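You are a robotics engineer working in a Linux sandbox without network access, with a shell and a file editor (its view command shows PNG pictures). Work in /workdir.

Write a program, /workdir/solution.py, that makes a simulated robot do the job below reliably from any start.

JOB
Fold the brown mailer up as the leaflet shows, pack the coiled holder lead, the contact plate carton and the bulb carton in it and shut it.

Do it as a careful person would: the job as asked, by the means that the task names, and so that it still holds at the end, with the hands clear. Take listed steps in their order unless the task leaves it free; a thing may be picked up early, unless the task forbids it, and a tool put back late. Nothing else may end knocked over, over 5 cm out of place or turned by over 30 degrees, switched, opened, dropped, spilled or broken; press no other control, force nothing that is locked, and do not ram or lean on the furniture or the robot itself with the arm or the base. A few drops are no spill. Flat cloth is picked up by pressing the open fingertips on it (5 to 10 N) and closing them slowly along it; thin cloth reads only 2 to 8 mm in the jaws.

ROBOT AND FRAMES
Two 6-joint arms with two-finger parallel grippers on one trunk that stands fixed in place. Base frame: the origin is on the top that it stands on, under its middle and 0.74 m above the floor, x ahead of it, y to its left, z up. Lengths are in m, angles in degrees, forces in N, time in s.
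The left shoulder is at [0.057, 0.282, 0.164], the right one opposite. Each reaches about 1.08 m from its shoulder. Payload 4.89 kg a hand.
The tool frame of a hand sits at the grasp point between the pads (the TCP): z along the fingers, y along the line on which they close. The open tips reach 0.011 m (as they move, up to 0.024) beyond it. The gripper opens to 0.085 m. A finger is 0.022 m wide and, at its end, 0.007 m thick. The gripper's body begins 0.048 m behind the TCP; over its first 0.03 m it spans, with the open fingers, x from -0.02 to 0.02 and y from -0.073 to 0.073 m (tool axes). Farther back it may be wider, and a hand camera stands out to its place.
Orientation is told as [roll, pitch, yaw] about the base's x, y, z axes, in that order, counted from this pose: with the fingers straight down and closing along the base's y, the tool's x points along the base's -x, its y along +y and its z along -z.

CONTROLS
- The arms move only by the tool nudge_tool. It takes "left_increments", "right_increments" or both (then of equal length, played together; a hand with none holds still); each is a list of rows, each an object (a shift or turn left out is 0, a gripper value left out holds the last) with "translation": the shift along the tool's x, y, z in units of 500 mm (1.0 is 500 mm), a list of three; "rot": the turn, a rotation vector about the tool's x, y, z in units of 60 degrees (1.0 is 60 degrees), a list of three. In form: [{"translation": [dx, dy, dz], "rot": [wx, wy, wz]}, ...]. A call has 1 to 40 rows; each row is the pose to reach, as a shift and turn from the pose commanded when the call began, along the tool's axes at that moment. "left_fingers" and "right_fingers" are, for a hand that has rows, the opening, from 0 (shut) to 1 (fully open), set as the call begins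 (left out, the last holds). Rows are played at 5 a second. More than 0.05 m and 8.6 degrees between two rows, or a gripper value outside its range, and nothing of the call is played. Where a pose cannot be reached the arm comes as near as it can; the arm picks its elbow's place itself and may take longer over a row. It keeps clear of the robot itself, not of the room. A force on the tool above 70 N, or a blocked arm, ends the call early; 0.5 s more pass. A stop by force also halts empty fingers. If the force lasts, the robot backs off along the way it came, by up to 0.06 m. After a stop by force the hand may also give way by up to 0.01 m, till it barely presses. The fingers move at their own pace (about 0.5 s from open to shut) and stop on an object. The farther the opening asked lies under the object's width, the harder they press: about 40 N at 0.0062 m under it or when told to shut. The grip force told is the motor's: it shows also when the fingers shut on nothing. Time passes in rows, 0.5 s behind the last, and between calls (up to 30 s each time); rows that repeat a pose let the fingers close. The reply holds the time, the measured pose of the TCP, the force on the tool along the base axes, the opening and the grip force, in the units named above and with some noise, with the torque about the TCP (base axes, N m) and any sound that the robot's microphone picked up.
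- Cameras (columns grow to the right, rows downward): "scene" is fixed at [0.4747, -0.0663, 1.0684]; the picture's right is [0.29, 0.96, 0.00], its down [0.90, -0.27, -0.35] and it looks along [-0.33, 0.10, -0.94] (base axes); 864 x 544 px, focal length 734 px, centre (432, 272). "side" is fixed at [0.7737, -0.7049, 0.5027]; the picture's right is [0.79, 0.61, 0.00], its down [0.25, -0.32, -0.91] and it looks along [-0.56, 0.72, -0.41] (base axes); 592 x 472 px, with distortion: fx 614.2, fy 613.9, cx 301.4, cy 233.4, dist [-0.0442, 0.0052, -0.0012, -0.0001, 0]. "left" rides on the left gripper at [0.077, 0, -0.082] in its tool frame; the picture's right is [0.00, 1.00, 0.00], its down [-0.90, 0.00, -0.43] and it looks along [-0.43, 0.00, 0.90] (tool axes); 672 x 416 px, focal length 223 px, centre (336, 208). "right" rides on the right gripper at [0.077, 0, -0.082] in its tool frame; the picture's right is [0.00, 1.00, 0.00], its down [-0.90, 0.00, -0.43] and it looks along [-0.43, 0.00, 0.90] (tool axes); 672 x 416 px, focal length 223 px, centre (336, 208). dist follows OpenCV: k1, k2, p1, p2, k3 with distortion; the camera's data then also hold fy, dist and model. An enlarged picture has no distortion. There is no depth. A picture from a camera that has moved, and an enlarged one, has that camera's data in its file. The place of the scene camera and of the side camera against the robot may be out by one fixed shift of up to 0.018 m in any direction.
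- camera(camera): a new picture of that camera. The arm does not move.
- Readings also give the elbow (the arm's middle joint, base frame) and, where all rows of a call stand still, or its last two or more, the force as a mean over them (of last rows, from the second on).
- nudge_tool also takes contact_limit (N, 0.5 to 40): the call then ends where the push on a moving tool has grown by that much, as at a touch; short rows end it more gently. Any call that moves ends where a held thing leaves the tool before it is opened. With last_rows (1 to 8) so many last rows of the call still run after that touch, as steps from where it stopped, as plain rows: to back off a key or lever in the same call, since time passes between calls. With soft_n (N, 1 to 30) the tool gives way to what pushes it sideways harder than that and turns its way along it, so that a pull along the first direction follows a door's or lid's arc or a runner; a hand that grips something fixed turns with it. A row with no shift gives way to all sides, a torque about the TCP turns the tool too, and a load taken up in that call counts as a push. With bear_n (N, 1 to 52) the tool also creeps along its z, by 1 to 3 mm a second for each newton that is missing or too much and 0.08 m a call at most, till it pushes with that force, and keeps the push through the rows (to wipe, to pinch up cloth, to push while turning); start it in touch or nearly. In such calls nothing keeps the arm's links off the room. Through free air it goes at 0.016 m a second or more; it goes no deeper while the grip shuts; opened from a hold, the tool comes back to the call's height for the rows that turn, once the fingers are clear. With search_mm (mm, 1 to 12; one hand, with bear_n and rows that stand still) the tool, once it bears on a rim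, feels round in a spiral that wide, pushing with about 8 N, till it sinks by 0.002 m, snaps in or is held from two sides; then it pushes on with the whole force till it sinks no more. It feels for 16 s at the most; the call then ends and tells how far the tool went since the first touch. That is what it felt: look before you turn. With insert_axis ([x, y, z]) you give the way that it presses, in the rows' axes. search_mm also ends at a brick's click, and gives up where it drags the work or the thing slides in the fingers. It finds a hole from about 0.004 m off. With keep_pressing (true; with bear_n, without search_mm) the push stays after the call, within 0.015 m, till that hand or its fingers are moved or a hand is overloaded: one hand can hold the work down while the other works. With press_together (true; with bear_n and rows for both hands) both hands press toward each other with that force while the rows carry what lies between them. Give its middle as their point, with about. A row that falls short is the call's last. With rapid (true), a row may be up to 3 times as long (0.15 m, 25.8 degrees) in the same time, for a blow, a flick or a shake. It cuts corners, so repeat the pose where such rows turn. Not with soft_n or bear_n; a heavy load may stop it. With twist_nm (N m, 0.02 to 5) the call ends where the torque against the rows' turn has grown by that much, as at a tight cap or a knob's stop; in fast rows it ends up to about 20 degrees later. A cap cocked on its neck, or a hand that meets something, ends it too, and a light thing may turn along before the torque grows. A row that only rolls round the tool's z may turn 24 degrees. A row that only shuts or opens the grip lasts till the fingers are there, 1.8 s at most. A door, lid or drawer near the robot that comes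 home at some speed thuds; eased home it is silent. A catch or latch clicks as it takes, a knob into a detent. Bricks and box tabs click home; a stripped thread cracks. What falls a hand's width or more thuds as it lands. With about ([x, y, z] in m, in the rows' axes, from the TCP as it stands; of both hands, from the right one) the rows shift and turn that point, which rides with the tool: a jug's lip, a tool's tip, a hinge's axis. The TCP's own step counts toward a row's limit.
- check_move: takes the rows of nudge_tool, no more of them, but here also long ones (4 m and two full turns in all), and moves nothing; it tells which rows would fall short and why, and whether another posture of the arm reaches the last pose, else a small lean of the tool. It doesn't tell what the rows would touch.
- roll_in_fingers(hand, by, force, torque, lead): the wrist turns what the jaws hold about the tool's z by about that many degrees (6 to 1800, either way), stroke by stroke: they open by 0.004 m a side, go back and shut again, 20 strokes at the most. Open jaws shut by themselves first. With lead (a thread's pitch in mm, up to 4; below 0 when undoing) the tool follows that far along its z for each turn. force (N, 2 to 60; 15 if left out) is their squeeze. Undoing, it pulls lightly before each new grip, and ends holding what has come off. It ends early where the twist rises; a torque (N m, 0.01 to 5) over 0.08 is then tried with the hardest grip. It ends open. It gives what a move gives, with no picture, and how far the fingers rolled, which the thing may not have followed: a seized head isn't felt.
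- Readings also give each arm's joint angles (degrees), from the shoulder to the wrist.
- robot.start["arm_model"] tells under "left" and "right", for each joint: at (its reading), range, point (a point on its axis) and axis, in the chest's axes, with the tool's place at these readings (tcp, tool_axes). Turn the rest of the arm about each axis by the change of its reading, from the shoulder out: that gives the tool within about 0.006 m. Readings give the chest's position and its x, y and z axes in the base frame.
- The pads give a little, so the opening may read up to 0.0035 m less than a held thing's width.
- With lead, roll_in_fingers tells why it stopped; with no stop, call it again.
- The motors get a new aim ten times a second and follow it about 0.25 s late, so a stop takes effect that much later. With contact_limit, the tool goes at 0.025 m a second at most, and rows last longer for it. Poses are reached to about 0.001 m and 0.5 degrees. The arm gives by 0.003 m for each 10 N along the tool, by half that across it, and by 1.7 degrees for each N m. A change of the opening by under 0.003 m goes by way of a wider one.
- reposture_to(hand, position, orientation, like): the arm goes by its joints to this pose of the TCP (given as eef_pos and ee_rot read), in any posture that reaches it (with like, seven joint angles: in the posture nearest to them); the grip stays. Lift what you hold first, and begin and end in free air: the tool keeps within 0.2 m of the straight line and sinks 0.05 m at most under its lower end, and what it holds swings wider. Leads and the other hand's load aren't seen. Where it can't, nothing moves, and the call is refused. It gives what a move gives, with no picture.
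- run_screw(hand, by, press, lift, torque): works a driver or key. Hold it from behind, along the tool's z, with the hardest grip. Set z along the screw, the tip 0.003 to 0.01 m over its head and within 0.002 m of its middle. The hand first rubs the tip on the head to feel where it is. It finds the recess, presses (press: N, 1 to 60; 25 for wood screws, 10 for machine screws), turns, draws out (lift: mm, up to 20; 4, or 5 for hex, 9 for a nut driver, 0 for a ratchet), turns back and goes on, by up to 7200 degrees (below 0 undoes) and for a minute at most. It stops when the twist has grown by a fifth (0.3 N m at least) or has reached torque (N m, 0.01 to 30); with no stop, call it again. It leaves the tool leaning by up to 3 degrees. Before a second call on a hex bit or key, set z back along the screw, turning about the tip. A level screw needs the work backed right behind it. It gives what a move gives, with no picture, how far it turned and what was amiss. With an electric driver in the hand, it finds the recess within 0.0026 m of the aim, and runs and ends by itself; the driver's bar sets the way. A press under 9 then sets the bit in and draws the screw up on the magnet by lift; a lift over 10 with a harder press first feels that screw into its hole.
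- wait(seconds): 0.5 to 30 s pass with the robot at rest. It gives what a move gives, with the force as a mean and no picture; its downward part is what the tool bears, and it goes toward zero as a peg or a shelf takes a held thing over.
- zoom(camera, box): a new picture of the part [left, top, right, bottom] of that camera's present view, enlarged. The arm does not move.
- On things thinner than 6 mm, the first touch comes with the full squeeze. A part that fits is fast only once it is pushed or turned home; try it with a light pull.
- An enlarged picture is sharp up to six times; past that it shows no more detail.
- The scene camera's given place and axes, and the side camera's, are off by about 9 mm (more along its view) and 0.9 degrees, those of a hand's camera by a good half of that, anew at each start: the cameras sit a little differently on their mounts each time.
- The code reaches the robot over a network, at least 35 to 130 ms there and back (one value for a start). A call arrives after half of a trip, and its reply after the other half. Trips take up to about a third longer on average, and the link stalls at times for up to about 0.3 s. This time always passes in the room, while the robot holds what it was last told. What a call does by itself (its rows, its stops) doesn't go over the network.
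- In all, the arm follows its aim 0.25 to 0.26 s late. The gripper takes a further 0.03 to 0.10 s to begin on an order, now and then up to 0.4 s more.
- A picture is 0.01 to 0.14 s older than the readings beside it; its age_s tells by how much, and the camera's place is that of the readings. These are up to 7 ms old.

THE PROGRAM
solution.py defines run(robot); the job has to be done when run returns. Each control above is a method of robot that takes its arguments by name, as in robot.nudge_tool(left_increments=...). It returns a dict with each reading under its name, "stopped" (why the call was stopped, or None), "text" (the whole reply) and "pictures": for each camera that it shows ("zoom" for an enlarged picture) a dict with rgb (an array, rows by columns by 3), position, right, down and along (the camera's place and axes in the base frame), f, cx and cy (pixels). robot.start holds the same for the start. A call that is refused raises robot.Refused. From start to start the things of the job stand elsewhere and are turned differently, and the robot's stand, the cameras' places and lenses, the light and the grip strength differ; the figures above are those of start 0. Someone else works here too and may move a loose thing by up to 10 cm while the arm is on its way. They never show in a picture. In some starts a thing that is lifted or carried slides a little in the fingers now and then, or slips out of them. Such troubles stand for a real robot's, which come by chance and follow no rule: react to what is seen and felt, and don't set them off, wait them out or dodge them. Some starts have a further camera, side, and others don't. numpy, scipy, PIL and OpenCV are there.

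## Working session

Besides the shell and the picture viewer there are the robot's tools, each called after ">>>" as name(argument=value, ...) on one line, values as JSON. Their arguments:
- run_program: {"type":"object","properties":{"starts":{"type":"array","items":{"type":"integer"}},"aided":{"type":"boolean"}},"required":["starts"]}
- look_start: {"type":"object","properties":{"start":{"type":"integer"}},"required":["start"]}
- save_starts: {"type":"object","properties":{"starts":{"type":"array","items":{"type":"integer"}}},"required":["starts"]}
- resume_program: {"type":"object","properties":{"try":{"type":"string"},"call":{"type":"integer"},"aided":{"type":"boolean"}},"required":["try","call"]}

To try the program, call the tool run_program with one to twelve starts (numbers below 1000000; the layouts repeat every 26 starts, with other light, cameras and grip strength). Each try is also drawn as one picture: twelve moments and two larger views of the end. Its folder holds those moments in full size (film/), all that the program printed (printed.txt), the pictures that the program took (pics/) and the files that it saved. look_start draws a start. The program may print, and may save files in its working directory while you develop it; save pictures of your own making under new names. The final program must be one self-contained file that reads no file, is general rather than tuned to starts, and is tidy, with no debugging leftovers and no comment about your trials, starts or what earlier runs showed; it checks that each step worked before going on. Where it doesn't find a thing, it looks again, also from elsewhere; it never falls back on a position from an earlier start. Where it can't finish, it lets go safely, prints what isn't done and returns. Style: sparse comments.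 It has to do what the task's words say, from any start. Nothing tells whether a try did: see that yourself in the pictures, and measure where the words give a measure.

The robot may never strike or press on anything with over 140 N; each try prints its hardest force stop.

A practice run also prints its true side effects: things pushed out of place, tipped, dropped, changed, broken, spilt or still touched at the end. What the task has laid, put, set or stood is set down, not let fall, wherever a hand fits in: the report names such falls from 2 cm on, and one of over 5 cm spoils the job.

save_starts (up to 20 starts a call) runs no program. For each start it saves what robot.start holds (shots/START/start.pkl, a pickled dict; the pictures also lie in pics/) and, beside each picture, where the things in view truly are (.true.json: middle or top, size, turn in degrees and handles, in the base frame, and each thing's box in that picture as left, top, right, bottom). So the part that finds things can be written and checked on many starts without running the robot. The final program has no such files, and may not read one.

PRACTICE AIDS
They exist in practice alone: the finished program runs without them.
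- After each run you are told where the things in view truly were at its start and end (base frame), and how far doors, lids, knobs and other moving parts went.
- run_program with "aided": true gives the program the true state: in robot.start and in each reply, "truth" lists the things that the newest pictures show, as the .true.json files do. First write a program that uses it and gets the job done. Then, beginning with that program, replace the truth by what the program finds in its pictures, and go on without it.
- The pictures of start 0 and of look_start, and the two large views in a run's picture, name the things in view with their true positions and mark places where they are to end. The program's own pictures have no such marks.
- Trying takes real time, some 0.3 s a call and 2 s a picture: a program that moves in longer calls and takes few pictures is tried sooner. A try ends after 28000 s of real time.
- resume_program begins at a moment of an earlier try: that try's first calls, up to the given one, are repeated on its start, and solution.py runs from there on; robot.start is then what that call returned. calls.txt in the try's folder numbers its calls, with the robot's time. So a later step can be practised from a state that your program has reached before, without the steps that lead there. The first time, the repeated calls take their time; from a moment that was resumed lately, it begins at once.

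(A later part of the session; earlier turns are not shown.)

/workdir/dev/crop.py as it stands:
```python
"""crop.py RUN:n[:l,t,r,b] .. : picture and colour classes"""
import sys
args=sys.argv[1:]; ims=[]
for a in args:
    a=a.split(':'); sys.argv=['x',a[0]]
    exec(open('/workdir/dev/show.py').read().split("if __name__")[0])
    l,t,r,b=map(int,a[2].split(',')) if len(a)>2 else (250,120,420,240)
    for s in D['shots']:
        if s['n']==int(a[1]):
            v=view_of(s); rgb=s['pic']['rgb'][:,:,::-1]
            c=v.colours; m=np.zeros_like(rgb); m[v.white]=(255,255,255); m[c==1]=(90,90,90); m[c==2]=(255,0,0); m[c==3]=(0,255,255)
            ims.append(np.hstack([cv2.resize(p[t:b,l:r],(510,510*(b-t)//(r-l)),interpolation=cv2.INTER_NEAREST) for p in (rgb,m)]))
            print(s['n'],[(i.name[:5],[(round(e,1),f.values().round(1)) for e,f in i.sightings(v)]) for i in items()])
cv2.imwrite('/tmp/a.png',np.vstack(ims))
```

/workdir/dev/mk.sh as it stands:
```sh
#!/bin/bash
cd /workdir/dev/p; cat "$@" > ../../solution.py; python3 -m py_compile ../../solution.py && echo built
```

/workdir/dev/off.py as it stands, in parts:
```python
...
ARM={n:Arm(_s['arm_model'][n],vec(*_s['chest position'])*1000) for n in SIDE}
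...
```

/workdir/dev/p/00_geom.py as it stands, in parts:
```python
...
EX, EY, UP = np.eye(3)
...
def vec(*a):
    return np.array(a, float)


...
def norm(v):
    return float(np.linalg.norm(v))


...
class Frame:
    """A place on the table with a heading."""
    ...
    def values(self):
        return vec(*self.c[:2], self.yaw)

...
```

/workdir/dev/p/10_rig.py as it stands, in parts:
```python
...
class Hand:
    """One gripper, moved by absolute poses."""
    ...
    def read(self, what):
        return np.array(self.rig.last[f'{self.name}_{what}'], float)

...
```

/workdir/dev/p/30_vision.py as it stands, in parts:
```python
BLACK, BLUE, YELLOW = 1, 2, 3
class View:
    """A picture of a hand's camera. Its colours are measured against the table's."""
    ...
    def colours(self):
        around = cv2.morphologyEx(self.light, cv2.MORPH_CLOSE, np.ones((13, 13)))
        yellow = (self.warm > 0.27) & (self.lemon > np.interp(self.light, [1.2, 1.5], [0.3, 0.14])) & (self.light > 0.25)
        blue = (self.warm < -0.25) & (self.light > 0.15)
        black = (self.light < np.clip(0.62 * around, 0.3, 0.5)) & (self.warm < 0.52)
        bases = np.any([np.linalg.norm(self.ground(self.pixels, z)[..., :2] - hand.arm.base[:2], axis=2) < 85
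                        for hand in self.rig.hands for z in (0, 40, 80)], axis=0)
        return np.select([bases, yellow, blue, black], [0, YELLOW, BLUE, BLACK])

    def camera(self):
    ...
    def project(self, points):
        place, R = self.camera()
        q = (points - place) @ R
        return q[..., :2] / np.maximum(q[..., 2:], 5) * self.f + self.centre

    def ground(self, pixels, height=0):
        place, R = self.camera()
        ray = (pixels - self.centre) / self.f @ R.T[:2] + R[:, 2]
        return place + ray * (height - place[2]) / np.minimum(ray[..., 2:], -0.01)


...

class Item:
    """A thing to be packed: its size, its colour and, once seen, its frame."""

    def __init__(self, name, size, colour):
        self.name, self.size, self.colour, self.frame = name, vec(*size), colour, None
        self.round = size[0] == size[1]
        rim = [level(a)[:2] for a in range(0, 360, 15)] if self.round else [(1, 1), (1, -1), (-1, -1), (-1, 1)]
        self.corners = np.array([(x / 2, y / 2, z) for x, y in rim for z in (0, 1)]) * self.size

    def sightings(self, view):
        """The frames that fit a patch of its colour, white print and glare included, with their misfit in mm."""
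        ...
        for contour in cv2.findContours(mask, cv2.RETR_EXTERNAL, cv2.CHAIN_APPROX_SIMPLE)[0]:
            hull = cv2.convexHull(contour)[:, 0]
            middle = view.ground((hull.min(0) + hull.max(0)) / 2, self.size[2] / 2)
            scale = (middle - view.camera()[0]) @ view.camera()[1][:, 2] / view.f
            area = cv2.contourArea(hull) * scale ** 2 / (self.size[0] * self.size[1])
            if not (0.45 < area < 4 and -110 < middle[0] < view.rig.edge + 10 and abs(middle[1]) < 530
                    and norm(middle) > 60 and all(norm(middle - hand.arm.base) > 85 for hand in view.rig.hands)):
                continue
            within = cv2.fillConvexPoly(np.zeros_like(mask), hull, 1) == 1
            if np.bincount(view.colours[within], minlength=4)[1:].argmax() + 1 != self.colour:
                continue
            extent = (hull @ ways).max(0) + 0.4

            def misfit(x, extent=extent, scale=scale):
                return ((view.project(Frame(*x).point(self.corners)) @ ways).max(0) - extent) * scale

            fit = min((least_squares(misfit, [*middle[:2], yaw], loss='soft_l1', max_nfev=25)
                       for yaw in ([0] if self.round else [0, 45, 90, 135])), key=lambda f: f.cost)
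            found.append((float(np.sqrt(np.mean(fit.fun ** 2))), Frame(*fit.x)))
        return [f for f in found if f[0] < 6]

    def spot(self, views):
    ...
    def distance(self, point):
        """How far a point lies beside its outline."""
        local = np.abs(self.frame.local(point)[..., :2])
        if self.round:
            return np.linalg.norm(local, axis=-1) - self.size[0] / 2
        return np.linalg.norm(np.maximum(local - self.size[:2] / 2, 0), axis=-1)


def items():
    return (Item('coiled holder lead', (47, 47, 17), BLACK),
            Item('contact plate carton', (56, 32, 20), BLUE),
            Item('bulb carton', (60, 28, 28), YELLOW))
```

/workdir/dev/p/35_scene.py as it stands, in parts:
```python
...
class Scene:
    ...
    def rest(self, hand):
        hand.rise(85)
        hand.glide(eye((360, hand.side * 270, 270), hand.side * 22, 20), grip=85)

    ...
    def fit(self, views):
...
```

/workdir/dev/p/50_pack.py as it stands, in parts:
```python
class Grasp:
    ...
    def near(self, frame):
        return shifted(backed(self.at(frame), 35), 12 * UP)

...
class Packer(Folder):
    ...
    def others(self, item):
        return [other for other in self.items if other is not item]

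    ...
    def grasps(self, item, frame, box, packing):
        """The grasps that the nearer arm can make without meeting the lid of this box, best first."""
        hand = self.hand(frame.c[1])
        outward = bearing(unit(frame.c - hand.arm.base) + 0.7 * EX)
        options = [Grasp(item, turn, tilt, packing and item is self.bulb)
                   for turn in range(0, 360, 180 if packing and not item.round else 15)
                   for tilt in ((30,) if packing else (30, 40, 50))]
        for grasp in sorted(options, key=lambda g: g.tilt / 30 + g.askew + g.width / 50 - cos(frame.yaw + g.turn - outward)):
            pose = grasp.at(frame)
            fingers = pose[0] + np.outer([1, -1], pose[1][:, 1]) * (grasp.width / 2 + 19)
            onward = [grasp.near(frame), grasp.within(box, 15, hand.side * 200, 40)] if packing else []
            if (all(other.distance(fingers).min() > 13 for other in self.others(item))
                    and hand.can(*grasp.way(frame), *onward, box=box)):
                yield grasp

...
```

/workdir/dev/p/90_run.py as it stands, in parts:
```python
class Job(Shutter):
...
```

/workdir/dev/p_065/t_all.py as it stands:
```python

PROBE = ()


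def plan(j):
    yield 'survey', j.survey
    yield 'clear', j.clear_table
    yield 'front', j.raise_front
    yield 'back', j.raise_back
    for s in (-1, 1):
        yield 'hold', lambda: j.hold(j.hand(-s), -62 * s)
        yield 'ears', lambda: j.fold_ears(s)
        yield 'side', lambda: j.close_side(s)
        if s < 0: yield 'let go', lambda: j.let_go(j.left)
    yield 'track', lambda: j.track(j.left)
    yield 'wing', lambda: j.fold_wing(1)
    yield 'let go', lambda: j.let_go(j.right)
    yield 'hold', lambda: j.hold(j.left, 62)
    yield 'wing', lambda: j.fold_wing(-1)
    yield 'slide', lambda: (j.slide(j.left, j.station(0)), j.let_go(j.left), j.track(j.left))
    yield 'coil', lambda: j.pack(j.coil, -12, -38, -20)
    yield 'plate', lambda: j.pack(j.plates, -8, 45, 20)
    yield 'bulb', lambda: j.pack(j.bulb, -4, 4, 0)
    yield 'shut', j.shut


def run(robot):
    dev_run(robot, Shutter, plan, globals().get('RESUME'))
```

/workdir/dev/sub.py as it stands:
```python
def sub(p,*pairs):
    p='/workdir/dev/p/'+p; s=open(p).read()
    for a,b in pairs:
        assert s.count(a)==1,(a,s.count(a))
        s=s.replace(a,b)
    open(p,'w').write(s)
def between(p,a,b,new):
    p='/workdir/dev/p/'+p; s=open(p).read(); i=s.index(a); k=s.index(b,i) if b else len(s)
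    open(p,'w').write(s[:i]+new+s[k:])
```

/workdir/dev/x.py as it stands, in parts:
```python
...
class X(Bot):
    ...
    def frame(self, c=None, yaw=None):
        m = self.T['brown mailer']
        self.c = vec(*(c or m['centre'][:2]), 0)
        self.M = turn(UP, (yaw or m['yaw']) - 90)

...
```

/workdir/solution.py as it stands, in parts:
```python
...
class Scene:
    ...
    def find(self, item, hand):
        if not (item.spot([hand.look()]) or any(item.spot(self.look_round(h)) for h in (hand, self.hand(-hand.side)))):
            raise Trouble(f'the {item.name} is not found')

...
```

View /tmp/a.png

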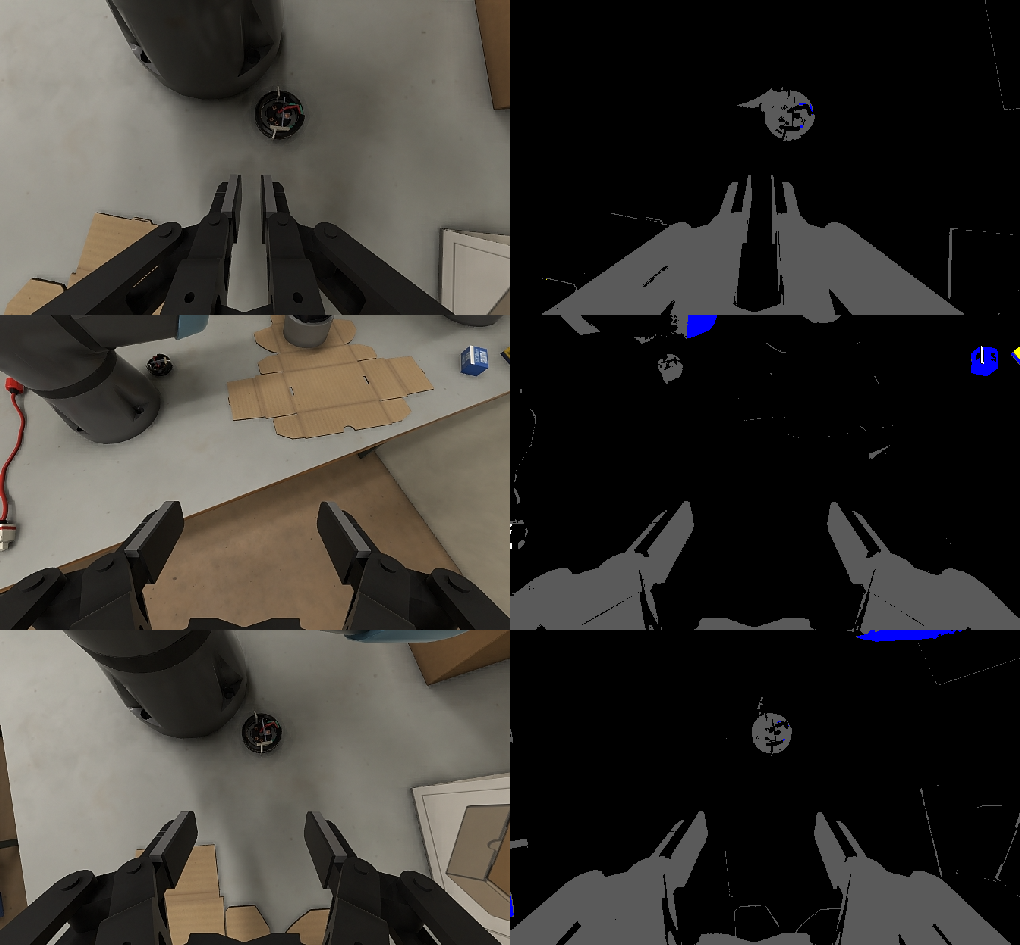

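```bash
cd /workdir && python3 - <<'E'
exec(open('dev/sub.py').read())
sub('30_vision.py',
("""        black = (self.light < np.clip(0.62 * around, 0.3, 0.5)) & (self.warm < 0.52)
        bases = np.any([np.linalg.norm(self.ground(self.pixels, z)[..., :2] - hand.arm.base[:2], axis=2) < 85
                        for hand in self.rig.hands for z in (0, 40, 80)], axis=0)
        return np.select([bases, yellow, blue, black], [0, YELLOW, BLUE, BLACK])
""","""        black = (self.light < np.clip(0.62 * around, 0.3, 0.5)) & (self.warm < 0.52)
        for hand, (z, radius) in itertools.product(self.rig.hands, ((0, 84), (40, 78), (80, 70))):  # the arms' feet
            black &= np.linalg.norm(self.ground(self.pixels, z) - hand.arm.base - z * UP, axis=2) > radius
        return np.select([yellow, blue, black], [YELLOW, BLUE, BLACK])
"""),
("""            within = cv2.fillConvexPoly(np.zeros_like(mask), hull, 1) == 1
""","""            if self.round:
                hull = trimmed(contour, mask.shape, 20 / scale)
            within = cv2.fillConvexPoly(np.zeros_like(mask), hull, 1) == 1
"""),
("""class Item:
""","""def trimmed(contour, shape, width):
    \"\"\"The hull of a patch without its narrow tails, such as shadows.\"\"\"
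    patch = cv2.drawContours(np.zeros(shape, np.uint8), [contour], 0, 1, -1)
    core = cv2.morphologyEx(patch, cv2.MORPH_OPEN, cv2.getStructuringElement(cv2.MORPH_ELLIPSE, (int(width) | 1,) * 2))
    return cv2.convexHull(cv2.findNonZero(core if core.sum() > 0.7 * patch.sum() else patch))[:, 0]


class Item:
"""))
E
python3 dev/crop.py 077_start15089:78:0,0,672,416 077_start15089:81:0,0,672,416 077_start15089:116:0,0,672,416; python3 dev/items_eval.py 077 076 074 > /tmp/ev1.txt; diff /tmp/ev0.txt /tmp/ev1.txt | cut -c1-170 | head -70
```

```text
78 [('coile', [(2.7, array([  -9.3, -324.6,   15.5]))]), ('conta', []), ('bulb ', [])]
81 [('coile', [(3.1, array([  -5., -327.,  -80.]))]), ('conta', [(1.5, array([216.5, 273.1, 134.5]))]), ('bulb ', [])]
116 [('coile', [(1.3, array([ -11.9, -324.1,   -3. ]))]), ('conta', []), ('bulb ', [])]
1c1,2
< _start13003 16 coile EXTRA [(3.3, array([  32.45, -183.09,  -20.85]))] [  21. -194.    9.]
---
> _start13003 16 coile EXTRA [(3.5, array([  32.53, -182.95,  -27.35]))] [  21. -194.    9.]
> _start13003 328 coile EXTRA [(4.3, array([ 207.86, -331.6 ,   11.71])), (3.6, array([ 194.58, -168.91,   81.5 ]))] [ 213. -330.    9.]
7d7
< _start13003 416 coile EXTRA [(4.9, array([198.87, -49.6 , -16.45]))] [209. -37.  12.]
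9,10c9,10
< _start14048 5 coile EXTRA [(5.0, array([ 235.55, -292.43,   56.3 ]))] [ 235. -310.    9.]
< _start14048 14 coile EXTRA [(2.4, array([ 241.67, -320.01,    3.02]))] [ 235. -310.    9.]
---
> _start14048 14 coile EXTRA [(2.7, array([ 241.38, -320.48,   39.73]))] [ 235. -310.    9.]
> _start14048 75 coile EXTRA [(5.9, array([ 234.45, -311.43,    0.84])), (5.5, array([-111.61,   67.05,  -30.79]))] [ 235. -310.    9.]
11a12
> _start14048 83 coile EXTRA [(5.2, array([ 234.68, -310.5 ,    1.25])), (5.4, array([-111.82,   67.54, -165.8 ]))] [ 235. -310.    9.]
13a15
> _start14048 356 coile EXTRA [(5.1, array([ 110.36, -508.81,   -1.42]))] [258. -36.  12.]
15,17c17,19
< _start15089 5 coile EXTRA [(2.8, array([   3.25, -282.28,    4.89]))] [  14. -274.    9.]
< _start15089 14 coile EXTRA [(1.7, array([   1.65, -284.34,   16.69]))] [  14. -274.    9.]
< _start15089 16 coile EXTRA [(2.0, array([  -1.97, -281.55,  -10.36]))] [  14. -274.    9.]
---
> _start15089 5 coile EXTRA [(3.4, array([   3.93, -281.64,    4.87]))] [  14. -274.    9.]
> _start15089 14 coile EXTRA [(2.5, array([   1.86, -284.42,   22.46]))] [  14. -274.    9.]
> _start15089 16 coile EXTRA [(4.0, array([  -0.53, -280.77,  -10.41]))] [  14. -274.    9.]
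19,21d20
< _start15089 78 coile MISS [367. 148.] 180
< _start15089 116 coile MISS [343. 134.] 220
< _start15089 155 coile MISS [360. 140.] 220
23,24c22,24
< _start16130 239 coile EXTRA [(5.2, array([302.42, 250.01, -80.99]))] [ 170. -282.    9.]
< _start16130 295 coile EXTRA [(5.1, array([ 274.66, -283.34,  -10.36]))] [ 286. -200.   48.]
---
> _start16130 239 coile EXTRA [(4.5, array([305.34, 250.27, -59.04]))] [ 170. -282.    9.]
> _start16130 267 coile EXTRA [(5.8, array([ 303.  , -258.15,    6.11])), (3.5, array([ 169.53, -281.45,   15.46]))] [ 170. -282.    9.]
> _start16130 295 coile EXTRA [(5.3, array([ 274.83, -283.85,   -9.68]))] [ 286. -200.   48.]
27d26
< _start16130 355 coile EXTRA [(5.3, array([254.6 , -52.11,  39.4 ]))] [259. -36.  12.]
31c30
< _start17171 330 coile EXTRA [(3.6, array([ 273.56, -279.86,   -2.99]))] [ 287. -195.   48.]
---
> _start17171 330 coile EXTRA [(3.6, array([ 273.67, -281.26,   -1.96]))] [ 287. -195.   48.]
36a36
> _start18212 7 coile EXTRA [(5.3, array([ 271.95, -211.95,  131.22]))] [ 273. -225.    9.]
40a41
> _start18212 378 coile EXTRA [(5.1, array([ 115.18, -511.61,   13.59]))] [258. -39.  12.]
41a43,44
> _start19253 267 coile EXTRA [(5.0, array([249.16, 254.88,  14.18]))] [ 215. -330.    9.]
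> _start19253 359 coile EXTRA [(5.8, array([211.59, 349.81, -21.4 ]))] [207. -36.  12.]
46,47c49,51
< _start20294 278 coile EXTRA [(4.9, array([290.88, 252.08,   8.21]))] [ 264. -409.    9.]
< _start20294 334 coile EXTRA [(4.2, array([ 267.52, -282.75,  -37.89]))] [ 283. -200.   47.]
---
> _start20294 278 coile EXTRA [(4.5, array([294.29, 253.06,  -9.7 ]))] [ 264. -409.    9.]
> _start20294 306 coile EXTRA [(5.1, array([ 298.51, -256.61,    6.06]))] [ 264. -409.    9.]
> _start20294 334 coile EXTRA [(4.0, array([ 267.3 , -283.69,    3.33]))] [ 283. -200.   47.]
58c62
< 6_start2081 5 coile EXTRA [(3.9, array([ 194.18, -345.54,   17.54]))] [ 194. -362.    9.]
---
> 6_start2081 5 coile EXTRA [(4.2, array([ 194.19, -345.58,    2.54]))] [ 194. -362.    9.]
71d74
< 6_start3122 53 coile EXTRA [(5.6, array([-101.55,   69.12,   15.31]))] [ 192. -298.    9.]
72a76
> 6_start3122 280 coile EXTRA [(5.7, array([ 271.03, -294.99,  -47.67]))] [ 286. -196.   52.]
76c80
< 6_start4163 14 coile EXTRA [(2.5, array([  35.42, -195.52,   46.02]))] [  21. -194.    9.]
---
> 6_start4163 14 coile EXTRA [(2.9, array([  35.44, -195.44,   16.02]))] [  21. -194.    9.]
78,79c82,85
< 6_start4163 18 coile EXTRA [(2.0, array([  30.61, -186.58,  -26.92]))] [  21. -194.    9.]
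```

```bash
cd /workdir && cat > dev/coil_eval.py <<'E'
"""coil_eval.py RUN.. : misfit histograms of true and false sightings"""
exec(open('/workdir/dev/off.py').read())
exec(os.environ.get('PRE',''))
T={};F={};M={}
for r in sys.argv[1:]:
  for run in sorted(glob.glob(f'/workdir/runs/{r}*')):
    if not os.path.exists(run+'/dev.pkl'): continue
    for s in pickle.load(open(run+'/dev.pkl','rb'))['shots']:
        if s['cast'] is None: continue
        v=View(types.SimpleNamespace(edge=s['edge'],hands=[types.SimpleNamespace(arm=a) for a in ARM.values()]),s['pic'],types.SimpleNamespace(name=s['hand'],mount=s['mount'],cast=s['cast']))
        for it in items()[:int(os.environ.get('N',1))]:
            t=s['truth'].get(it.name); f=it.sightings(v)
            c=vec(*t['centre'])*1000 if t else vec(9e3,0,0)
            if c[2]>30: continue
            for m,g in f:
                d=norm((g.c-c)[:2])
                if d<25: T.setdefault(it.name,[]).append((m,d,norm(c-v.place)))
                else:
                    F.setdefault(it.name,[]).append((m,d))
                    if os.environ.get('V'): print(run[-11:],s['n'],it.name[:5],round(m,1),g.c[:2].round(),c.round(),v.project(g.c).round())
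for k in T:
    a=np.array(T[k]); b=np.array(F.get(k,[(9,9)])); near=a[a[:,2]<270]
    print(k,'true',np.histogram(a[:,0],range(7))[0],'near',np.histogram(near[:,0],range(7))[0],'err',np.percentile(near[:,1],[50,90,100]).round(1),'false',np.histogram(b[:,0],range(7))[0])
E
(PRE='trimmed=lambda c,s,w:cv2.convexHull(c)[:,0]' python3 dev/coil_eval.py 077 076 074 > /tmp/e0 &  V=1 python3 dev/coil_eval.py 077 076 074 > /tmp/e1; wait); cat /tmp/e0 /tmp/e1
```

```text
coiled holder lead true [172 290 134  89  42  25] near [158  88   6   2   0   0] err [1.2 2.3 4.8] false [ 0  0  0  2  5 11]
_start13003 328 coile 3.6 [ 195. -169.] [ 213. -330.    9.] [279. 270.]
_start14048 75 coile 5.5 [-112.   67.] [ 235. -310.    9.] [329.   9.]
_start14048 83 coile 5.4 [-112.   68.] [ 235. -310.    9.] [330.   9.]
_start14048 356 coile 5.1 [ 110. -509.] [258. -36.  12.] [26.  8.]
_start16130 239 coile 4.5 [305. 250.] [ 170. -282.    9.] [472. 382.]
_start16130 267 coile 5.8 [ 303. -258.] [ 170. -282.    9.] [185. 383.]
_start18212 378 coile 5.1 [ 115. -512.] [258. -39.  12.] [22. 15.]
_start19253 267 coile 5.0 [249. 255.] [ 215. -330.    9.] [481. 380.]
_start19253 359 coile 5.8 [212. 350.] [207. -36.  12.] [645.  57.]
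_start20294 278 coile 4.5 [294. 253.] [ 264. -409.    9.] [499. 384.]
_start20294 306 coile 5.1 [ 299. -257.] [ 264. -409.    9.] [188. 378.]
6_start4163 237 coile 4.5 [240. 260.] [ 215. -329.    9.] [502. 381.]
6_start5204 351 coile 5.5 [-82.  76.] [ 233. -332.    9.] [322.  15.]
6_start6245 164 coile 5.9 [353. 513.] [ 259. -324.    9.] [574. 383.]
6_start6245 253 coile 5.4 [ 243. -174.] [ 259. -324.    9.] [263. 272.]
6_start6245 302 coile 5.0 [268. 323.] [258. -38.  12.] [646.  86.]
6_start6245 322 coile 4.2 [269. 320.] [258. -39.  12.] [645.  87.]
6_start7286 81 coile 6.0 [  38. -130.] [ 233. -331.    9.] [196.  20.]
6_start7286 283 coile 3.7 [ 258. -166.] [ 233. -331.    9.] [277. 282.]
6_start7286 332 coile 5.9 [268. 314.] [256. -36.  12.] [647.  90.]
074_start16 271 coile 5.3 [293.  53.] [ 290. -326.    9.] [298. 263.]
074_start18 150 coile 4.8 [-64.  21.] [ 215. -330.    9.] [390.  15.]
074_start18 153 coile 5.3 [-65.  21.] [ 215. -330.    9.] [391.  15.]
074_start18 267 coile 5.7 [248. 250.] [ 215. -330.    9.] [482. 383.]
074_start22 273 coile 5.6 [326. -56.] [ 125. -301.    9.] [394. 270.]
074_start22 343 coile 5.4 [273. 328.] [257. -36.  12.] [648.  91.]
074_start25 256 coile 4.2 [298. 259.] [ 233. -330.    9.] [489. 383.]
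074_start33 267 coile 6.0 [299. 251.] [ 237. -330.    9.] [483. 378.]
074_start33 295 coile 3.7 [ 250. -174.] [ 237. -330.    9.] [266. 275.]
074_start33 364 coile 4.8 [275. 329.] [261. -33.  12.] [649.  92.]
coiled holder lead true [191 197 147  82  67  37] near [182  66   7   0   2   0] err [1.1 2.3 5.4] false [ 0  0  0  3  8 19]
```

```bash
cd /workdir && (N=3 V=1 python3 dev/coil_eval.py 077 073 > /tmp/e0 &  N=3 V=1 python3 dev/coil_eval.py 076 074 > /tmp/e1; wait); cat /tmp/e0 /tmp/e1 | grep -v ' coile '; grep -h spot runs/07[467]*/log.txt | awk '{print $3,$4}' | sort | uniq -c
```

```text
_start16130 73 bulb  2.1 [267. 342.] [264. 371.  14.] [398. 354.]
coiled holder lead true [61 52 54 43 24 12] near [61 27  4  0  1  0] err [1.1 2.3 5.4] false [0 0 0 1 3 7]
contact plate carton true [ 53 163  49  14  10  13] near [15 49 11 10  4  1] err [ 1.5  2.5 13.5] false [0 0 0 0 0 0]
bulb carton true [  3  99 156  36  20   5] near [ 1 40 43  5  6  2] err [ 1.9  5.6 10.4] false [0 0 1 0 0 0]
6_start2081 274 bulb  5.4 [ 178. -115.] [238. 411.  14.] [271. 204.]
6_start3122 224 bulb  3.1 [ 330. -130.] [235. 370.  14.] [207. 224.]
6_start5204 377 conta 5.3 [ -97. -360.] [237. 271.  10.] [ 24. 312.]
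6_start5204 377 conta 5.9 [-101.    5.] [237. 271.  10.] [164. 121.]
6_start5204 433 conta 5.4 [-82.   5.] [259.  46.  13.] [150. 156.]
6_start6245 225 bulb  5.6 [ 217. -107.] [169. 234.  14.] [270. 202.]
6_start6245 351 conta 4.8 [-100. -358.] [260.  44.  13.] [ 25. 296.]
074_start18 97 conta 4.8 [ 63. 166.] [172. 297.  10.] [459. 244.]
074_start24 236 bulb  4.1 [ 183. -112.] [235. 308.  14.] [284. 195.]
coiled holder lead true [130 145  93  39  43  25] near [121  39   3   0   1   0] err [1.1 2.2 3.7] false [ 0  0  0  2  5 12]
contact plate carton true [ 62 267 106  95  46  12] near [26 68 44 30  6  0] err [ 1.6  3.  10. ] false [0 0 0 0 2 3]
bulb carton true [  3 182 262 116  24   8] near [ 1 79 68 28  3  0] err [ 2.8  6.5 10. ] false [0 0 0 1 1 2]
    110 bulb l1
      1 bulb l4
     22 bulb r8
     20 coile l1
      5 coile l4
     72 coile r1
      7 coile r4
     22 coile r8
    107 conta l1
      4 conta l4
     22 conta r8
```

```bash
cd /workdir && python3 - <<'E'
exec(open('dev/sub.py').read())
sub('30_vision.py',
("""            found.append((float(np.sqrt(np.mean(fit.fun ** 2))), Frame(*fit.x)))
        return [f for f in found if f[0] < 6]
""","""            error, frame = float(np.sqrt(np.mean(fit.fun ** 2))), Frame(*fit.x)
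            expected = self.frame is not None and norm(frame.c - self.frame.c) < 20
            if error < (3.6 if self.round and not expected else 6):  # other dark patches can pass for the coil
                found.append((error, frame))
        return found
"""))
E
cat > dev/reach_map.py <<'E'
import pickle,glob,sys
for f in sorted(glob.glob('/workdir/dev/p/[0-9]*.py')): exec(compile(open(f).read(),f,'exec'))
class Robot:
    Refused=KeyError
    def __init__(s,n): s.start=pickle.load(open(f'/workdir/shots/{n}/start.pkl','rb'))
    def check_move(s,**k): return {'text':''}
Hand.move=lambda s,*p,**k:setattr(s,'aim',p[-1]); Hand.rise=lambda s,h:None
j=Job(Robot(0))
for h in j.hands: j.rest(h)
for i in j.items: i.frame=Frame(900,0,0)
it=j.items[int(sys.argv[1])]; s=int(sys.argv[2]); yaw=float(sys.argv[3])
ys=range(120,521,20)
print('    ',' '.join('%3d'%y for y in ys))
for x in range(-100,221,20):
    row=[]
    for y in ys:
        it.frame=Frame(x,s*y,yaw)
        if it.distance(j.hand(s).arm.base)<79: row.append('  B'); continue
        g=next(j.grasps(it,it.frame,None,False),None)
        row.append('  .' if g is None else '%3d'%g.tilt)
    print('%4d'%x,' '.join(row))
E
python3 dev/reach_map.py 0 -1 0 > /tmp/e0 & python3 dev/reach_map.py 2 1 90 > /tmp/e1; wait; cat /tmp/e0 /tmp/e1
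```

```text
     120 140 160 180 200 220 240 260 280 300 320 340 360 380 400 420 440 460 480 500 520
-100   .   .   .   .   .   .   .   .   .   .   .   .   .   .   .   .   .   .   .   .   .
 -80  50  50  50  50  50  50  50   .   .   .   .   .   .   .   .   .   .   .   .   .   .
 -60  30  30  30  30  30  30  30  30  30  30  30  30  40  40  50   .   .   .   .   .   .
 -40  30  30  30  30  30  30  30  30  30  30  30  40  40  50   B   B   B   .   .   .   .
 -20  30  30  30  30  30  30  30  30  30  30  30  40   B   B   B   B   B   B   B  50  50
   0  30  30  30  30  30  30  30  30  30  30  30   B   B   B   B   B   B   B   B   B   .
  20  30  30  30  30  30  30  30  30  30  30  40   B   B   B   B   B   B   B   B   B  40
  40  30  30  30  30  30  30  30  30  30  30   B   B   B   B   B   B   B   B   B   B   B
  60  30  30  30  30  30  30  30  30  30  30   B   B   B   B   B   B   B   B   B   B   B
  80  30  30  30  30  30  30  30  30  30  30   B   B   B   B   B   B   B   B   B   B   B
 100  30  30  30  30  30  30  30  30  30  30  40   B   B   B   B   B   B   B   B   B  40
 120  30  30  30  30  30  30  30  30  30  30  30   B   B   B   B   B   B   B   B   B  30
 140  30  30  30  30  30  30  30  30  30  30  30  30   B   B   B   B   B   B   B  30  30
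 160  30  30  30  30  30  30  30  30  30  30  30  30  30  40   B   B   B  40  30  30  30
 180  30  30  30  30  30  30  30  30  30  30  30  30  30  30  30  30  30  30  30  30  30
 200  30  30  30  30  30  30  30  30  30  30  30  30  30  30  30  30  30  30  30  30  30
 220  30  30  30  30  30  30  30  30  30  30  30  30  30  30  30  30  30  30  30  30  30
     120 140 160 180 200 220 240 260 280 300 320 340 360 380 400 420 440 460 480 500 520
-100   .   .   .   .   .   .   .   .   .   .   .   .   .   .   .   .   .   .   .   .   .
 -80   .   .   .   .   .   .   .   .   .   .   .   .   .   .   .   .   .   .   .   .   .
 -60  30  30  30  30  30  30  40  40  40  40  50  50  50   .   .   .   .   .   .   .   .
 -40  30  30  30  30  30  30  40  40  40  50  50  50  50   .   .   .   .   .   .   .   .
 -20  30  30  30  30  30  30  40  40  40  50  50  50   B   B   B   B   B   B   B   .   .
   0  30  30  30  30  30  40  40  40  40  50  50   B   B   B   B   B   B   B   B   B   .
  20  30  30  30  30  30  40  40  40  40  50   B   B   B   B   B   B   B   B   B   B   B
  40  30  30  30  30  30  40  40  40  40  50   B   B   B   B   B   B   B   B   B   B   B
  60  30  30  30  30  30  40  40  40  40  50   B   B   B   B   B   B   B   B   B   B   B
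  80  30  30  30  30  30  30  40  40  40  50   B   B   B   B   B   B   B   B   B   B   B
 100  30  30  30  30  30  30  40  40  40  50   B   B   B   B   B   B   B   B   B   B   B
 120  30  30  30  30  30  30  40  40  40  40  50   B   B   B   B   B   B   B   B   B   .
 140  30  30  30  30  30  30  40  40  40  40  40  40   B   B   B   B   B   B   B  50  50
 160  30  30  30  30  30  30  30  40  30  30  30  30  40  40  40  40  40  40  40  40  40
 180  30  30  30  30  30  30  30  30  30  30  30  30  30  30  30  30  30  30  30  40  40
 200  30  30  30  30  30  30  30  30  30  30  30  30  30  30  30  30  30  30  30  30  30
 220  30  30  30  30  30  30  30  30  30  30  30  30  30  30  30  30  30  30  30  30  30
```

```bash
cd /workdir && cat dev/b.sh dev/final.sh dev/p/t_all.py dev/p/t_res.py; cat dev/p/t_log.py; sed -n 70,82p runs/077_start15089/calls.txt | cut -c1-150
```

```text
#!/bin/bash
# b.sh plan [RUN k]
cd /workdir; extra=""
if [ -n "$2" ]; then python3 dev/res.py $2 $3; extra=t_res.py; fi
dev/mk.sh $(cd dev/p; ls [0-9]*.py) t_log.py $1 $extra
#!/bin/bash
cd /workdir; dev/mk.sh $(cd dev/p; ls [0-9]*.py)
PROBE = ()

RESUME = {'box': [271.01007100167277, -0.19158869786818356, 0.10288112266806233], 'angles': {'front': 87.0, 'back': 83.0, 'lid': 0.0, ('wing', 1): 93.0, ('wing', -1): 93.0, ('front ear', -1): 90.0, ('back ear', -1): 90.0, ('outer', -1): 90.0, ('top', -1): 90.0, ('inner', -1): 90.0, ('front ear', 1): 90.0, ('back ear', 1): 90.0, ('outer', 1): 90.0, ('top', 1): 90.0, ('inner', 1): 90.0}, 'edge': 350.5, 'mount': [[-1.8461636393122767, 5.823577970075208, 4.952505092384817, -0.16214899175999214, -0.060829335907848475, -0.4382852487258242], [-1.5987294582429765, -2.2491396503545427, -9.83338380551164, 0.05919916776589152, 0.36519855014802727, 0.4905388419145368]],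 'cast': [[0.05948686599731445, 0.04045438766479492], [0.018573284149169922, 0.049840450286865234]], 'items': [[257.89970992573126, -35.78615097708211, 0.0], [260.33139313224535, 40.86315085064028, 183.19817522535357], [266.2826951558263, 3.274695800737291, 182.33223217675948]], 'holder': None, 'packed': [[-35.230015334364055, -35.230015334364055, -29.146009415838932, -29.146009415838932, -23.473071900777022, -23.473071900777022, -18.5978041058573, -18.5978041058573, -14.852447474542569, -14.852447474542569, -12.492241871762449, -12.492241871762449, -11.678031408922228, -11.678031408922228, -12.465303183518062, -12.465303183518062, -14.800405925139355, -14.800405925139355, -18.524206240884368, -18.524206240884368, -23.38293329310606, -23.38293329310606, -29.045472862621608, -29.045472862621608, -35.12593223555764, -35.12593223555764, -41.20993815408277, -41.20993815408277, -46.882875669144674, -46.882875669144674, -51.7581434640644, -51.7581434640644, -55.50350009537912, -55.50350009537912, -57.863705698159244, -57.863705698159244, -58.677916160999466, -58.677916160999466, -57.89064438640364, -57.89064438640364, -55.555541644782345, -55.555541644782345, -51.83174132903733, -51.83174132903733, -46.97301427681565, -46.97301427681565, -41.31047470730008, -41.31047470730008], [23.58528001360373, 23.58528001360373, 55.53859548992702, 55.53859548992702, 58.56241626687229, 58.56241626687229, 26.609100790549004, 26.609100790549004], [-11.279850527171632, -11.279850527171632, 16.699410671246895, 16.699410671246895, 19.008276140061113, 19.008276140061113, -8.970985058357414, -8.970985058357414]], 'n': 389, 'k': 14, 'model': {'left': {'at': [14.46, 5.1, 0.0, 89.59, 94.7, 89.99, 14.47], 'range': [[-170.0, 170.0], [-95.0, 112.0], [0.0, 0.0], [2.0, 164.0], [-66.0, 273.0], [-170.0, 170.0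], [-175.0, 175.0]], 'point': [[0.06, 0.42, 0.0], [0.0255, 0.2864, 0.0], [0.0255, 0.2864, 0.0], [0.0948, 0.4038, 0.4234], [0.4731, 0.3062, 0.3913], [0.4414, 0.1833, 0.3913], [0.5383, 0.1583, 0.2914]], 'axis': [[0.0, 0.0, -1.0], [0.2497, 0.9683, 0.0], [0.0, 0.0, 0.0], [0.2497, 0.9683, 0.0], [-0.2497, -0.9683, 0.0], [0.9683, -0.2497, 0.0003], [-0.0003, 0.0003, 1.0]], 'slides': [False, False, False, False, False, False, False], 'tcp': [0.5383, 0.1582, 0.1493], 'tool_axes': [[-1.0, -0.0002, -0.0003], [-0.0002, 1.0, -0.0003], [0.0003, -0.0003, -1.0]]}, 'right': {'at': [-0.36, 11.37, 0.0, 92.81, 104.18, 90.0, -0.36], 'range': [[-170.0, 170.0], [-95.0, 112.0], [0.0, 0.0], [2.0, 164.0], [-66.0, 273.0], [-170.0, 170.0], [-175.0, 175.0]], 'point': [[0.06, -0.42, 0.0], [0.0609, -0.282, 0.0], [0.0609, -0.282, 0.0], [0.1438, -0.4135, 0.4167], [0.5239, -0.4159, 0.3207], [0.5247, -0.2889, 0.3207], [0.6247, -0.2895, 0.2207]], 'axis': [[0.0, 0.0, 1.0], [0.0063, 1.0, 0.0], [0.0, 0.0, 0.0], [0.0063, 1.0, 0.0], [-0.0063, -1.0, 0.0], [-1.0, 0.0063, 0.0], [0.0, 0.0001, -1.0]], 'slides': [False, False, False, False, False, False, False], 'tcp': [0.6247, -0.2895, 0.0786], 'tool_axes': [[-1.0, 0.0, 0.0], [0.0, 1.0, 0.0001], [0.0, 0.0001, -1.0]]}}}


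# ---- dev only
import pickle, traceback, time, sys
np.set_printoptions(suppress=True, precision=1, linewidth=170)
SHORT = {'front wall': 'F', 'back wall': 'B', 'left front ear': 'lfe', 'right front ear': 'rfe', 'left back ear': 'lbe', 'right back ear': 'rbe',
         'left outer wall': 'lo', 'right outer wall': 'ro', 'left wall top': 'lt', 'right wall top': 'rt', 'left inner wall': 'li', 'right inner wall': 'ri',
         'left lid wing': 'lw', 'right lid wing': 'rw'}
import builtins
LOG = []


def say(*a):
    LOG.append(' '.join(map(str, a))); DEV['moves'].append('#' + LOG[-1])


DEV = dict(n=0, job=None, shots=[], truth={}, moves=[])
_call, _fit, _look, _fm = Rig.call, Scene.fit, Hand.look, fit_mailer


def _short(name):
    return name if isinstance(name, str) else name[0].replace('front ear', 'fe').replace('back ear', 'be') + '+-'[name[1] < 0]


def call(self, control, **kw):
    r = _call(self, control, **kw)
    DEV['n'] += 1
    if 'truth' in r:
        DEV['truth'] = {t['name']: t for t in r['truth']}
    if control == 'check_move':
        t = r['text'].split('truth')[0]
        DEV['moves'].append('check ' + t[:230].replace('\n', ' '))
        return r
    if r.get('stopped') and 'as was asked' not in r['stopped']: say(f"   [{DEV['n']}] STOP", r['stopped'][:90])
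    for l in r['text'].split('\n'):
        if l.startswith('heard'): say(f"   [{DEV['n']}]", l[:80])
    job = DEV['job']
    if job and job.box and control in ('nudge_tool', 'wait'):
        fr = [f.name for f in traceback.extract_stack()[:-1] if f.name not in ('move', 'glide', 'grip', 'wait', 'run', '<module>', 'settle')]
        DEV['moves'].append(f"{DEV['n']} {'/'.join(fr[-2:])} " + ' '.join(
            f"{h.name[0]} {job.box.local(h.tip())} F{h.force() @ job.box.R} o{h.opening():.1f} g{h.read('grip_force'):.0f}" for h in self.hands if f'{h.name}_increments' in kw or norm(h.force()) > 3))
        if any(f in globals().get('PROBE', ()) for f in fr[-2:]):
            T = {}
            for c in globals().get('PROBE_CAMS', ('side',)):
                T.update({t['name']: t for t in _call(self, 'camera', camera=c).get('truth', [])}); DEV['n'] += 1
            m = T.get('brown mailer', {})
            DEV['moves'][-1] += f" | {m.get('centre', '')} " + ' '.join(f"{SHORT.get(k[13:], k[13:])}={t['now']:.0f}" for k, t in sorted(T.items()) if 'now' in t and abs(t['now']) > 1.5)
    return r


def look(self):
    pic = self.rig.call('camera', camera=self.name)['pictures'][self.name]
    job = DEV['job']
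    DEV['shots'].append(dict(n=DEV['n'], hand=self.name, pic=pic, mount=self.mount.copy(), cast=self.cast, edge=self.rig.edge, truth=DEV['truth'],
                             box=job.box.values() if job.box else None, angles=dict(job.angles)))
    return View(self.rig, pic, self)


def fit_mailer(views, frame, angles, hands=()):
    out = _fm(views, frame, angles, hands)
    say(f"   [{DEV['n']}] fit {views[-1].hand.name[0]}{len(views)}", out[0].values(), 'd', out[0].values() - frame.values(), f'agree {out[2]:.2f}', out[3].round(1),
          *[f'{_short(k)}={v:.0f}' for k, v in out[1].items() if k[0] not in ('outer', 'top', 'inner')])
    T = DEV['truth']
    if T:
        m = T.get('brown mailer', {})
        say('        true', m.get('centre'), m.get('yaw', 90) - 90, *[f"{SHORT.get(k[13:], k[13:])}={t['now']:.0f}" for k, t in T.items() if 'now' in t and abs(t['now']) > 1.5])
    return out


_spot, _split, _out = Item.spot, Hand.split, sticks_out


def split(self, poses):
    fine = _split(self, poses)
    if self.name == 'left':
        q, worst = self.read('joint angles')[Arm.USED], (0, 0)
        for p in fine[::2] + fine[-1:]:
            r = self.arm.solve(p, q)
            if r is not None:
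                q = r; P = self.arm.forward(q)[2]; worst = max(worst[0], P[2][1]), max(worst[1], P[3][1])
        if worst[0] > 488 or worst[1] > 498: say(f"   [{DEV['n']}] WALL elbow {worst[0]:.0f} fore {worst[1]:.0f}", '/'.join(f.name for f in traceback.extract_stack()[-5:-2]))
    return fine


def sticks_out(views, frame, angles, other):
    points, v = frame.point(folded(other, *FACES)), np.zeros(2)
    for view in views:
        beside = view.over_table() & (cv2.dilate(covered(view, frame, angles), np.ones((9, 9))) == 0)
        v += [pick(beside & m, view.project(points)).sum() for m in (view.card, view.table)]
    if v.sum(): say(f"   [{DEV['n']}] out", [_short(k) for k in angles if angles[k] != other.get(k, 0)], 'card/table', v)
    return _out(views, frame, angles, other)


Hand.split = split


def spot(self, views):
    ok = _spot(self, views)
    t, job = DEV['truth'].get(self.name), DEV['job']
    say(f"   [{DEV['n']}] spot {self.name[:5]} {views[-1].hand.name[0]}{len(views)}", self.frame.values() if ok else None,
          'local' if ok and job.box and norm(self.frame.c - job.box.c) < 100 else '', job.box.local(self.frame.c)[:2] if ok and job.box and norm(self.frame.c - job.box.c) < 100 else '',
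          'true' if t else '', (vec(*t['centre']) * 1000, t['yaw']) if t else '')
    return ok


Rig.call, Hand.look, Item.spot = call, look, spot


def state(job):
    return dict(box=job.box.values().tolist(), angles={k: float(v) for k, v in job.angles.items()}, edge=job.rig.edge,
                mount=[h.mount.tolist() for h in job.hands], cast=[[float(c) for c in h.cast] for h in job.hands],
                items=[i.frame.values().tolist() if i.frame else None for i in job.items], holder=job.holder and job.holder.side,
                packed=[job.spans[i].tolist() if i in job.spans else None for i in job.items])


def restore(job, s):
    job.box, job.angles, job.rig.edge = Frame(*s['box']), s['angles'], s['edge']
    job.holder = job.hand(s['holder']) if s.get('holder') else None
    job.spans = {i: np.array(p) for i, p in zip(job.items, s.get('packed', [])) if p}
    for h, m, c in zip(job.hands, s['mount'], s['cast']): h.mount, h.cast = np.array(m), c
    for i, f in zip(job.items, s['items']): i.frame = Frame(*f) if f else None


def run(robot):
    resume = globals().get('RESUME')
    if resume:
        robot.start['arm_model'] = resume['model']; DEV['n'] = resume['n']
    job = DEV['job'] = Job(robot)
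    states = {}
    if resume: restore(job, resume)
    plan = globals()['dev_plan'](job) if 'dev_plan' in globals() else job.plan()
    try:
        for k, (name, step) in enumerate(plan):
            if resume and k < resume['k'] and 'dev_plan' not in globals(): continue
            if k > globals().get('LAST', 99): break
            if job.box: states[k] = dict(state(job), n=DEV['n'], k=k, model=robot.start['arm_model'])
            say(f"== {k} {name} at call {DEV['n']}")

            def logged():
                try: step()
                except Trouble as why:
                    tb = traceback.extract_tb(sys.exc_info()[2])
                    line = f"TROUBLE {k} call {DEV['n']} " + '/'.join(f'{f.name}:{f.lineno}' for f in tb[1:][-4:])
                    say(line, why); print(line)
                    if globals().get('HALT'): raise RuntimeError(why)
                    raise
            if not job.attempt(name, logged):
                print('GAVE UP', k); break
        else:
            print('DONE', DEV['n'])
    except Exception:
        tb = traceback.extract_tb(sys.exc_info()[2])
        print('FAIL', k, name, 'call', DEV['n'], repr(sys.exc_info()[1])[:150], '/'.join(f'{f.name}:{f.lineno}' for f in tb[1:][-5:]))
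    T = {}
    for c in ('scene', 'side', 'left', 'right'):
        try: T.update({t['name']: t for t in robot.camera(camera=c).get('truth', [])})
        except Exception: pass
    say('END', *[f"{SHORT.get(k[13:], k[13:])}={t['now']:.0f}" for k, t in sorted(T.items()) if 'now' in t])
    pickle.dump(dict(states=states, shots=DEV['shots']), open('dev.pkl', 'wb'))
    open('moves.txt', 'w').write('\n'.join(DEV['moves']))
    open('log.txt', 'w').write('\n'.join(LOG))
70 93.0 s check_move
71 97.9 s nudge_tool
72 98.0 s camera
73 98.9 s nudge_tool
74 101.4 s nudge_tool
75 102.6 s nudge_tool
76 103.9 s nudge_tool
77 104.9 s nudge_tool
78 105.1 s camera
79 105.9 s nudge_tool
80 110.8 s nudge_tool
81 110.9 s camera
82 113.2 s nudge_tool
```

```bash
cd /workdir && python3 - <<'E'
exec(open('dev/sub.py').read())
sub('50_pack.py',
("""            if (all(other.distance(fingers).min() > 13 for other in self.others(item))
""","""            if (all(other.distance(fingers).min() > 13 for other in self.others(item))
                    and np.linalg.norm(fingers - hand.arm.base, axis=1).min() > 95
"""))
E
cat > dev/p/t_near.py <<'E'
PROBE = ()
def dev_plan(job):
    def fix():
        job.plates.frame, job.bulb.frame = Frame(216.1,272.2,-43.6), Frame(248.1,370.8,163.6)
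        job.find(job.coil, job.right)
    return [('fix', fix), ('clear', job.clear_table)]
E
dev/b.sh t_near.py 077_start15089 1; sed -i "s/'n': 19,/'n': 80,/" solution.py; grep -c "'n': 80," solution.py
```

```text
resume 077_start15089 call 19
built
1
```

>>> resume_program(try="077_start15089", call=80, aided=true)

```text
start 15089: the program ran to its end; ended at 139 s after 37 calls; force stops 0; side effects: none; picture: runs/078_start15089/film.png
truly, at the start (base frame, m): brown mailer middle [0.158, -0.027, 0.002], turned 79.0 degrees; coiled holder lead middle [0.014, -0.274, 0.009], turned -178.0 degrees; brown mailer inside top [0.154, -0.027, 0.003], turned 79.0 degrees; contact plate carton middle [0.22, 0.241, 0.01], turned -70.0 degrees; bulb carton middle [0.122, 0.244, 0.014], turned -101.0 degrees
truly, at the end (base frame, m): brown mailer middle [0.158, -0.027, 0.002], turned 79.0 degrees; coiled holder lead middle [0.215, -0.33, 0.009], turned 100.0 degrees; brown mailer inside top [0.154, -0.027, 0.003], turned 79.0 degrees; contact plate carton middle [0.216, 0.272, 0.01], turned -44.0 degrees; bulb carton middle [0.247, 0.369, 0.014], turned -15.0 degrees; brown mailer left front ear middle [0.215, -0.143, 0.002], turned to -0.0 degrees (shut 90.0, open 0.0); brown mailer right inner wall middle [0.191, 0.141, 0.002], turned to -0.0 degrees (shut 90.0, open 0.0); brown mailer right wall top middle [0.185, 0.112, 0.002], turned to -0.0 degrees (shut 90.0, open 0.0); brown mailer right front ear middle [0.254, 0.058, 0.002], turned to -0.0 degrees (shut 90.0, open 0.0); brown mailer left inner wall middle [0.125, -0.196, 0.002], turned to -0.0 degrees (shut 90.0, open 0.0); brown mailer left wall top middle [0.131, -0.167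, 0.002], turned to -0.0 degrees (shut 90.0, open 0.0); brown mailer front wall middle [0.235, -0.043, 0.002], turned to 0.0 degrees (shut 90.0, open 0.0); brown mailer left outer wall middle [0.137, -0.136, 0.002], turned to -0.0 degrees (shut 90.0, open 0.0); brown mailer right outer wall middle [0.18, 0.082, 0.002], turned to -0.0 degrees (shut 90.0, open 0.0); brown mailer right back ear middle [0.102, 0.088, 0.002], turned to 0.0 degrees (shut 90.0, open 0.0); brown mailer left back ear middle [0.062, -0.113, 0.002], turned to 0.0 degrees (shut 90.0, open 0.0)
truly, parts that move: brown mailer left front ear turns from 90 (shut) to 0 (open) degrees: -0 at the start, -0 to -0 on the way, -0 at the end; brown mailer left inner wall turns from 90 (shut) to 0 (open) degrees: -0 at the start, -0 to -0 on the way, -0 at the end; brown mailer left wall top turns from 90 (shut) to 0 (open) degrees: -0 at the start, -0 to -0 on the way, -0 at the end; brown mailer left outer wall turns from 90 (shut) to 0 (open) degrees: -0 at the start, -0 to -0 on the way, -0 at the end; brown mailer front wall turns from 90 (shut) to 0 (open) degrees: 0 at the start, 0 to 0 on the way, 0 at the end; brown mailer left back ear turns from 90 (shut) to 0 (open) degrees: 0 at the start, 0 to 0 on the way, 0 at the end; brown mailer right front ear turns from 90 (shut) to 0 (open) degrees: -0 at the start, -0 to -0 on the way, -0 at the end; brown mailer back wall turns from 90 (shut) to 0 (open) degrees: -0 at the start, -0 to -0 on the way, -0 at the end
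DONE 113
```

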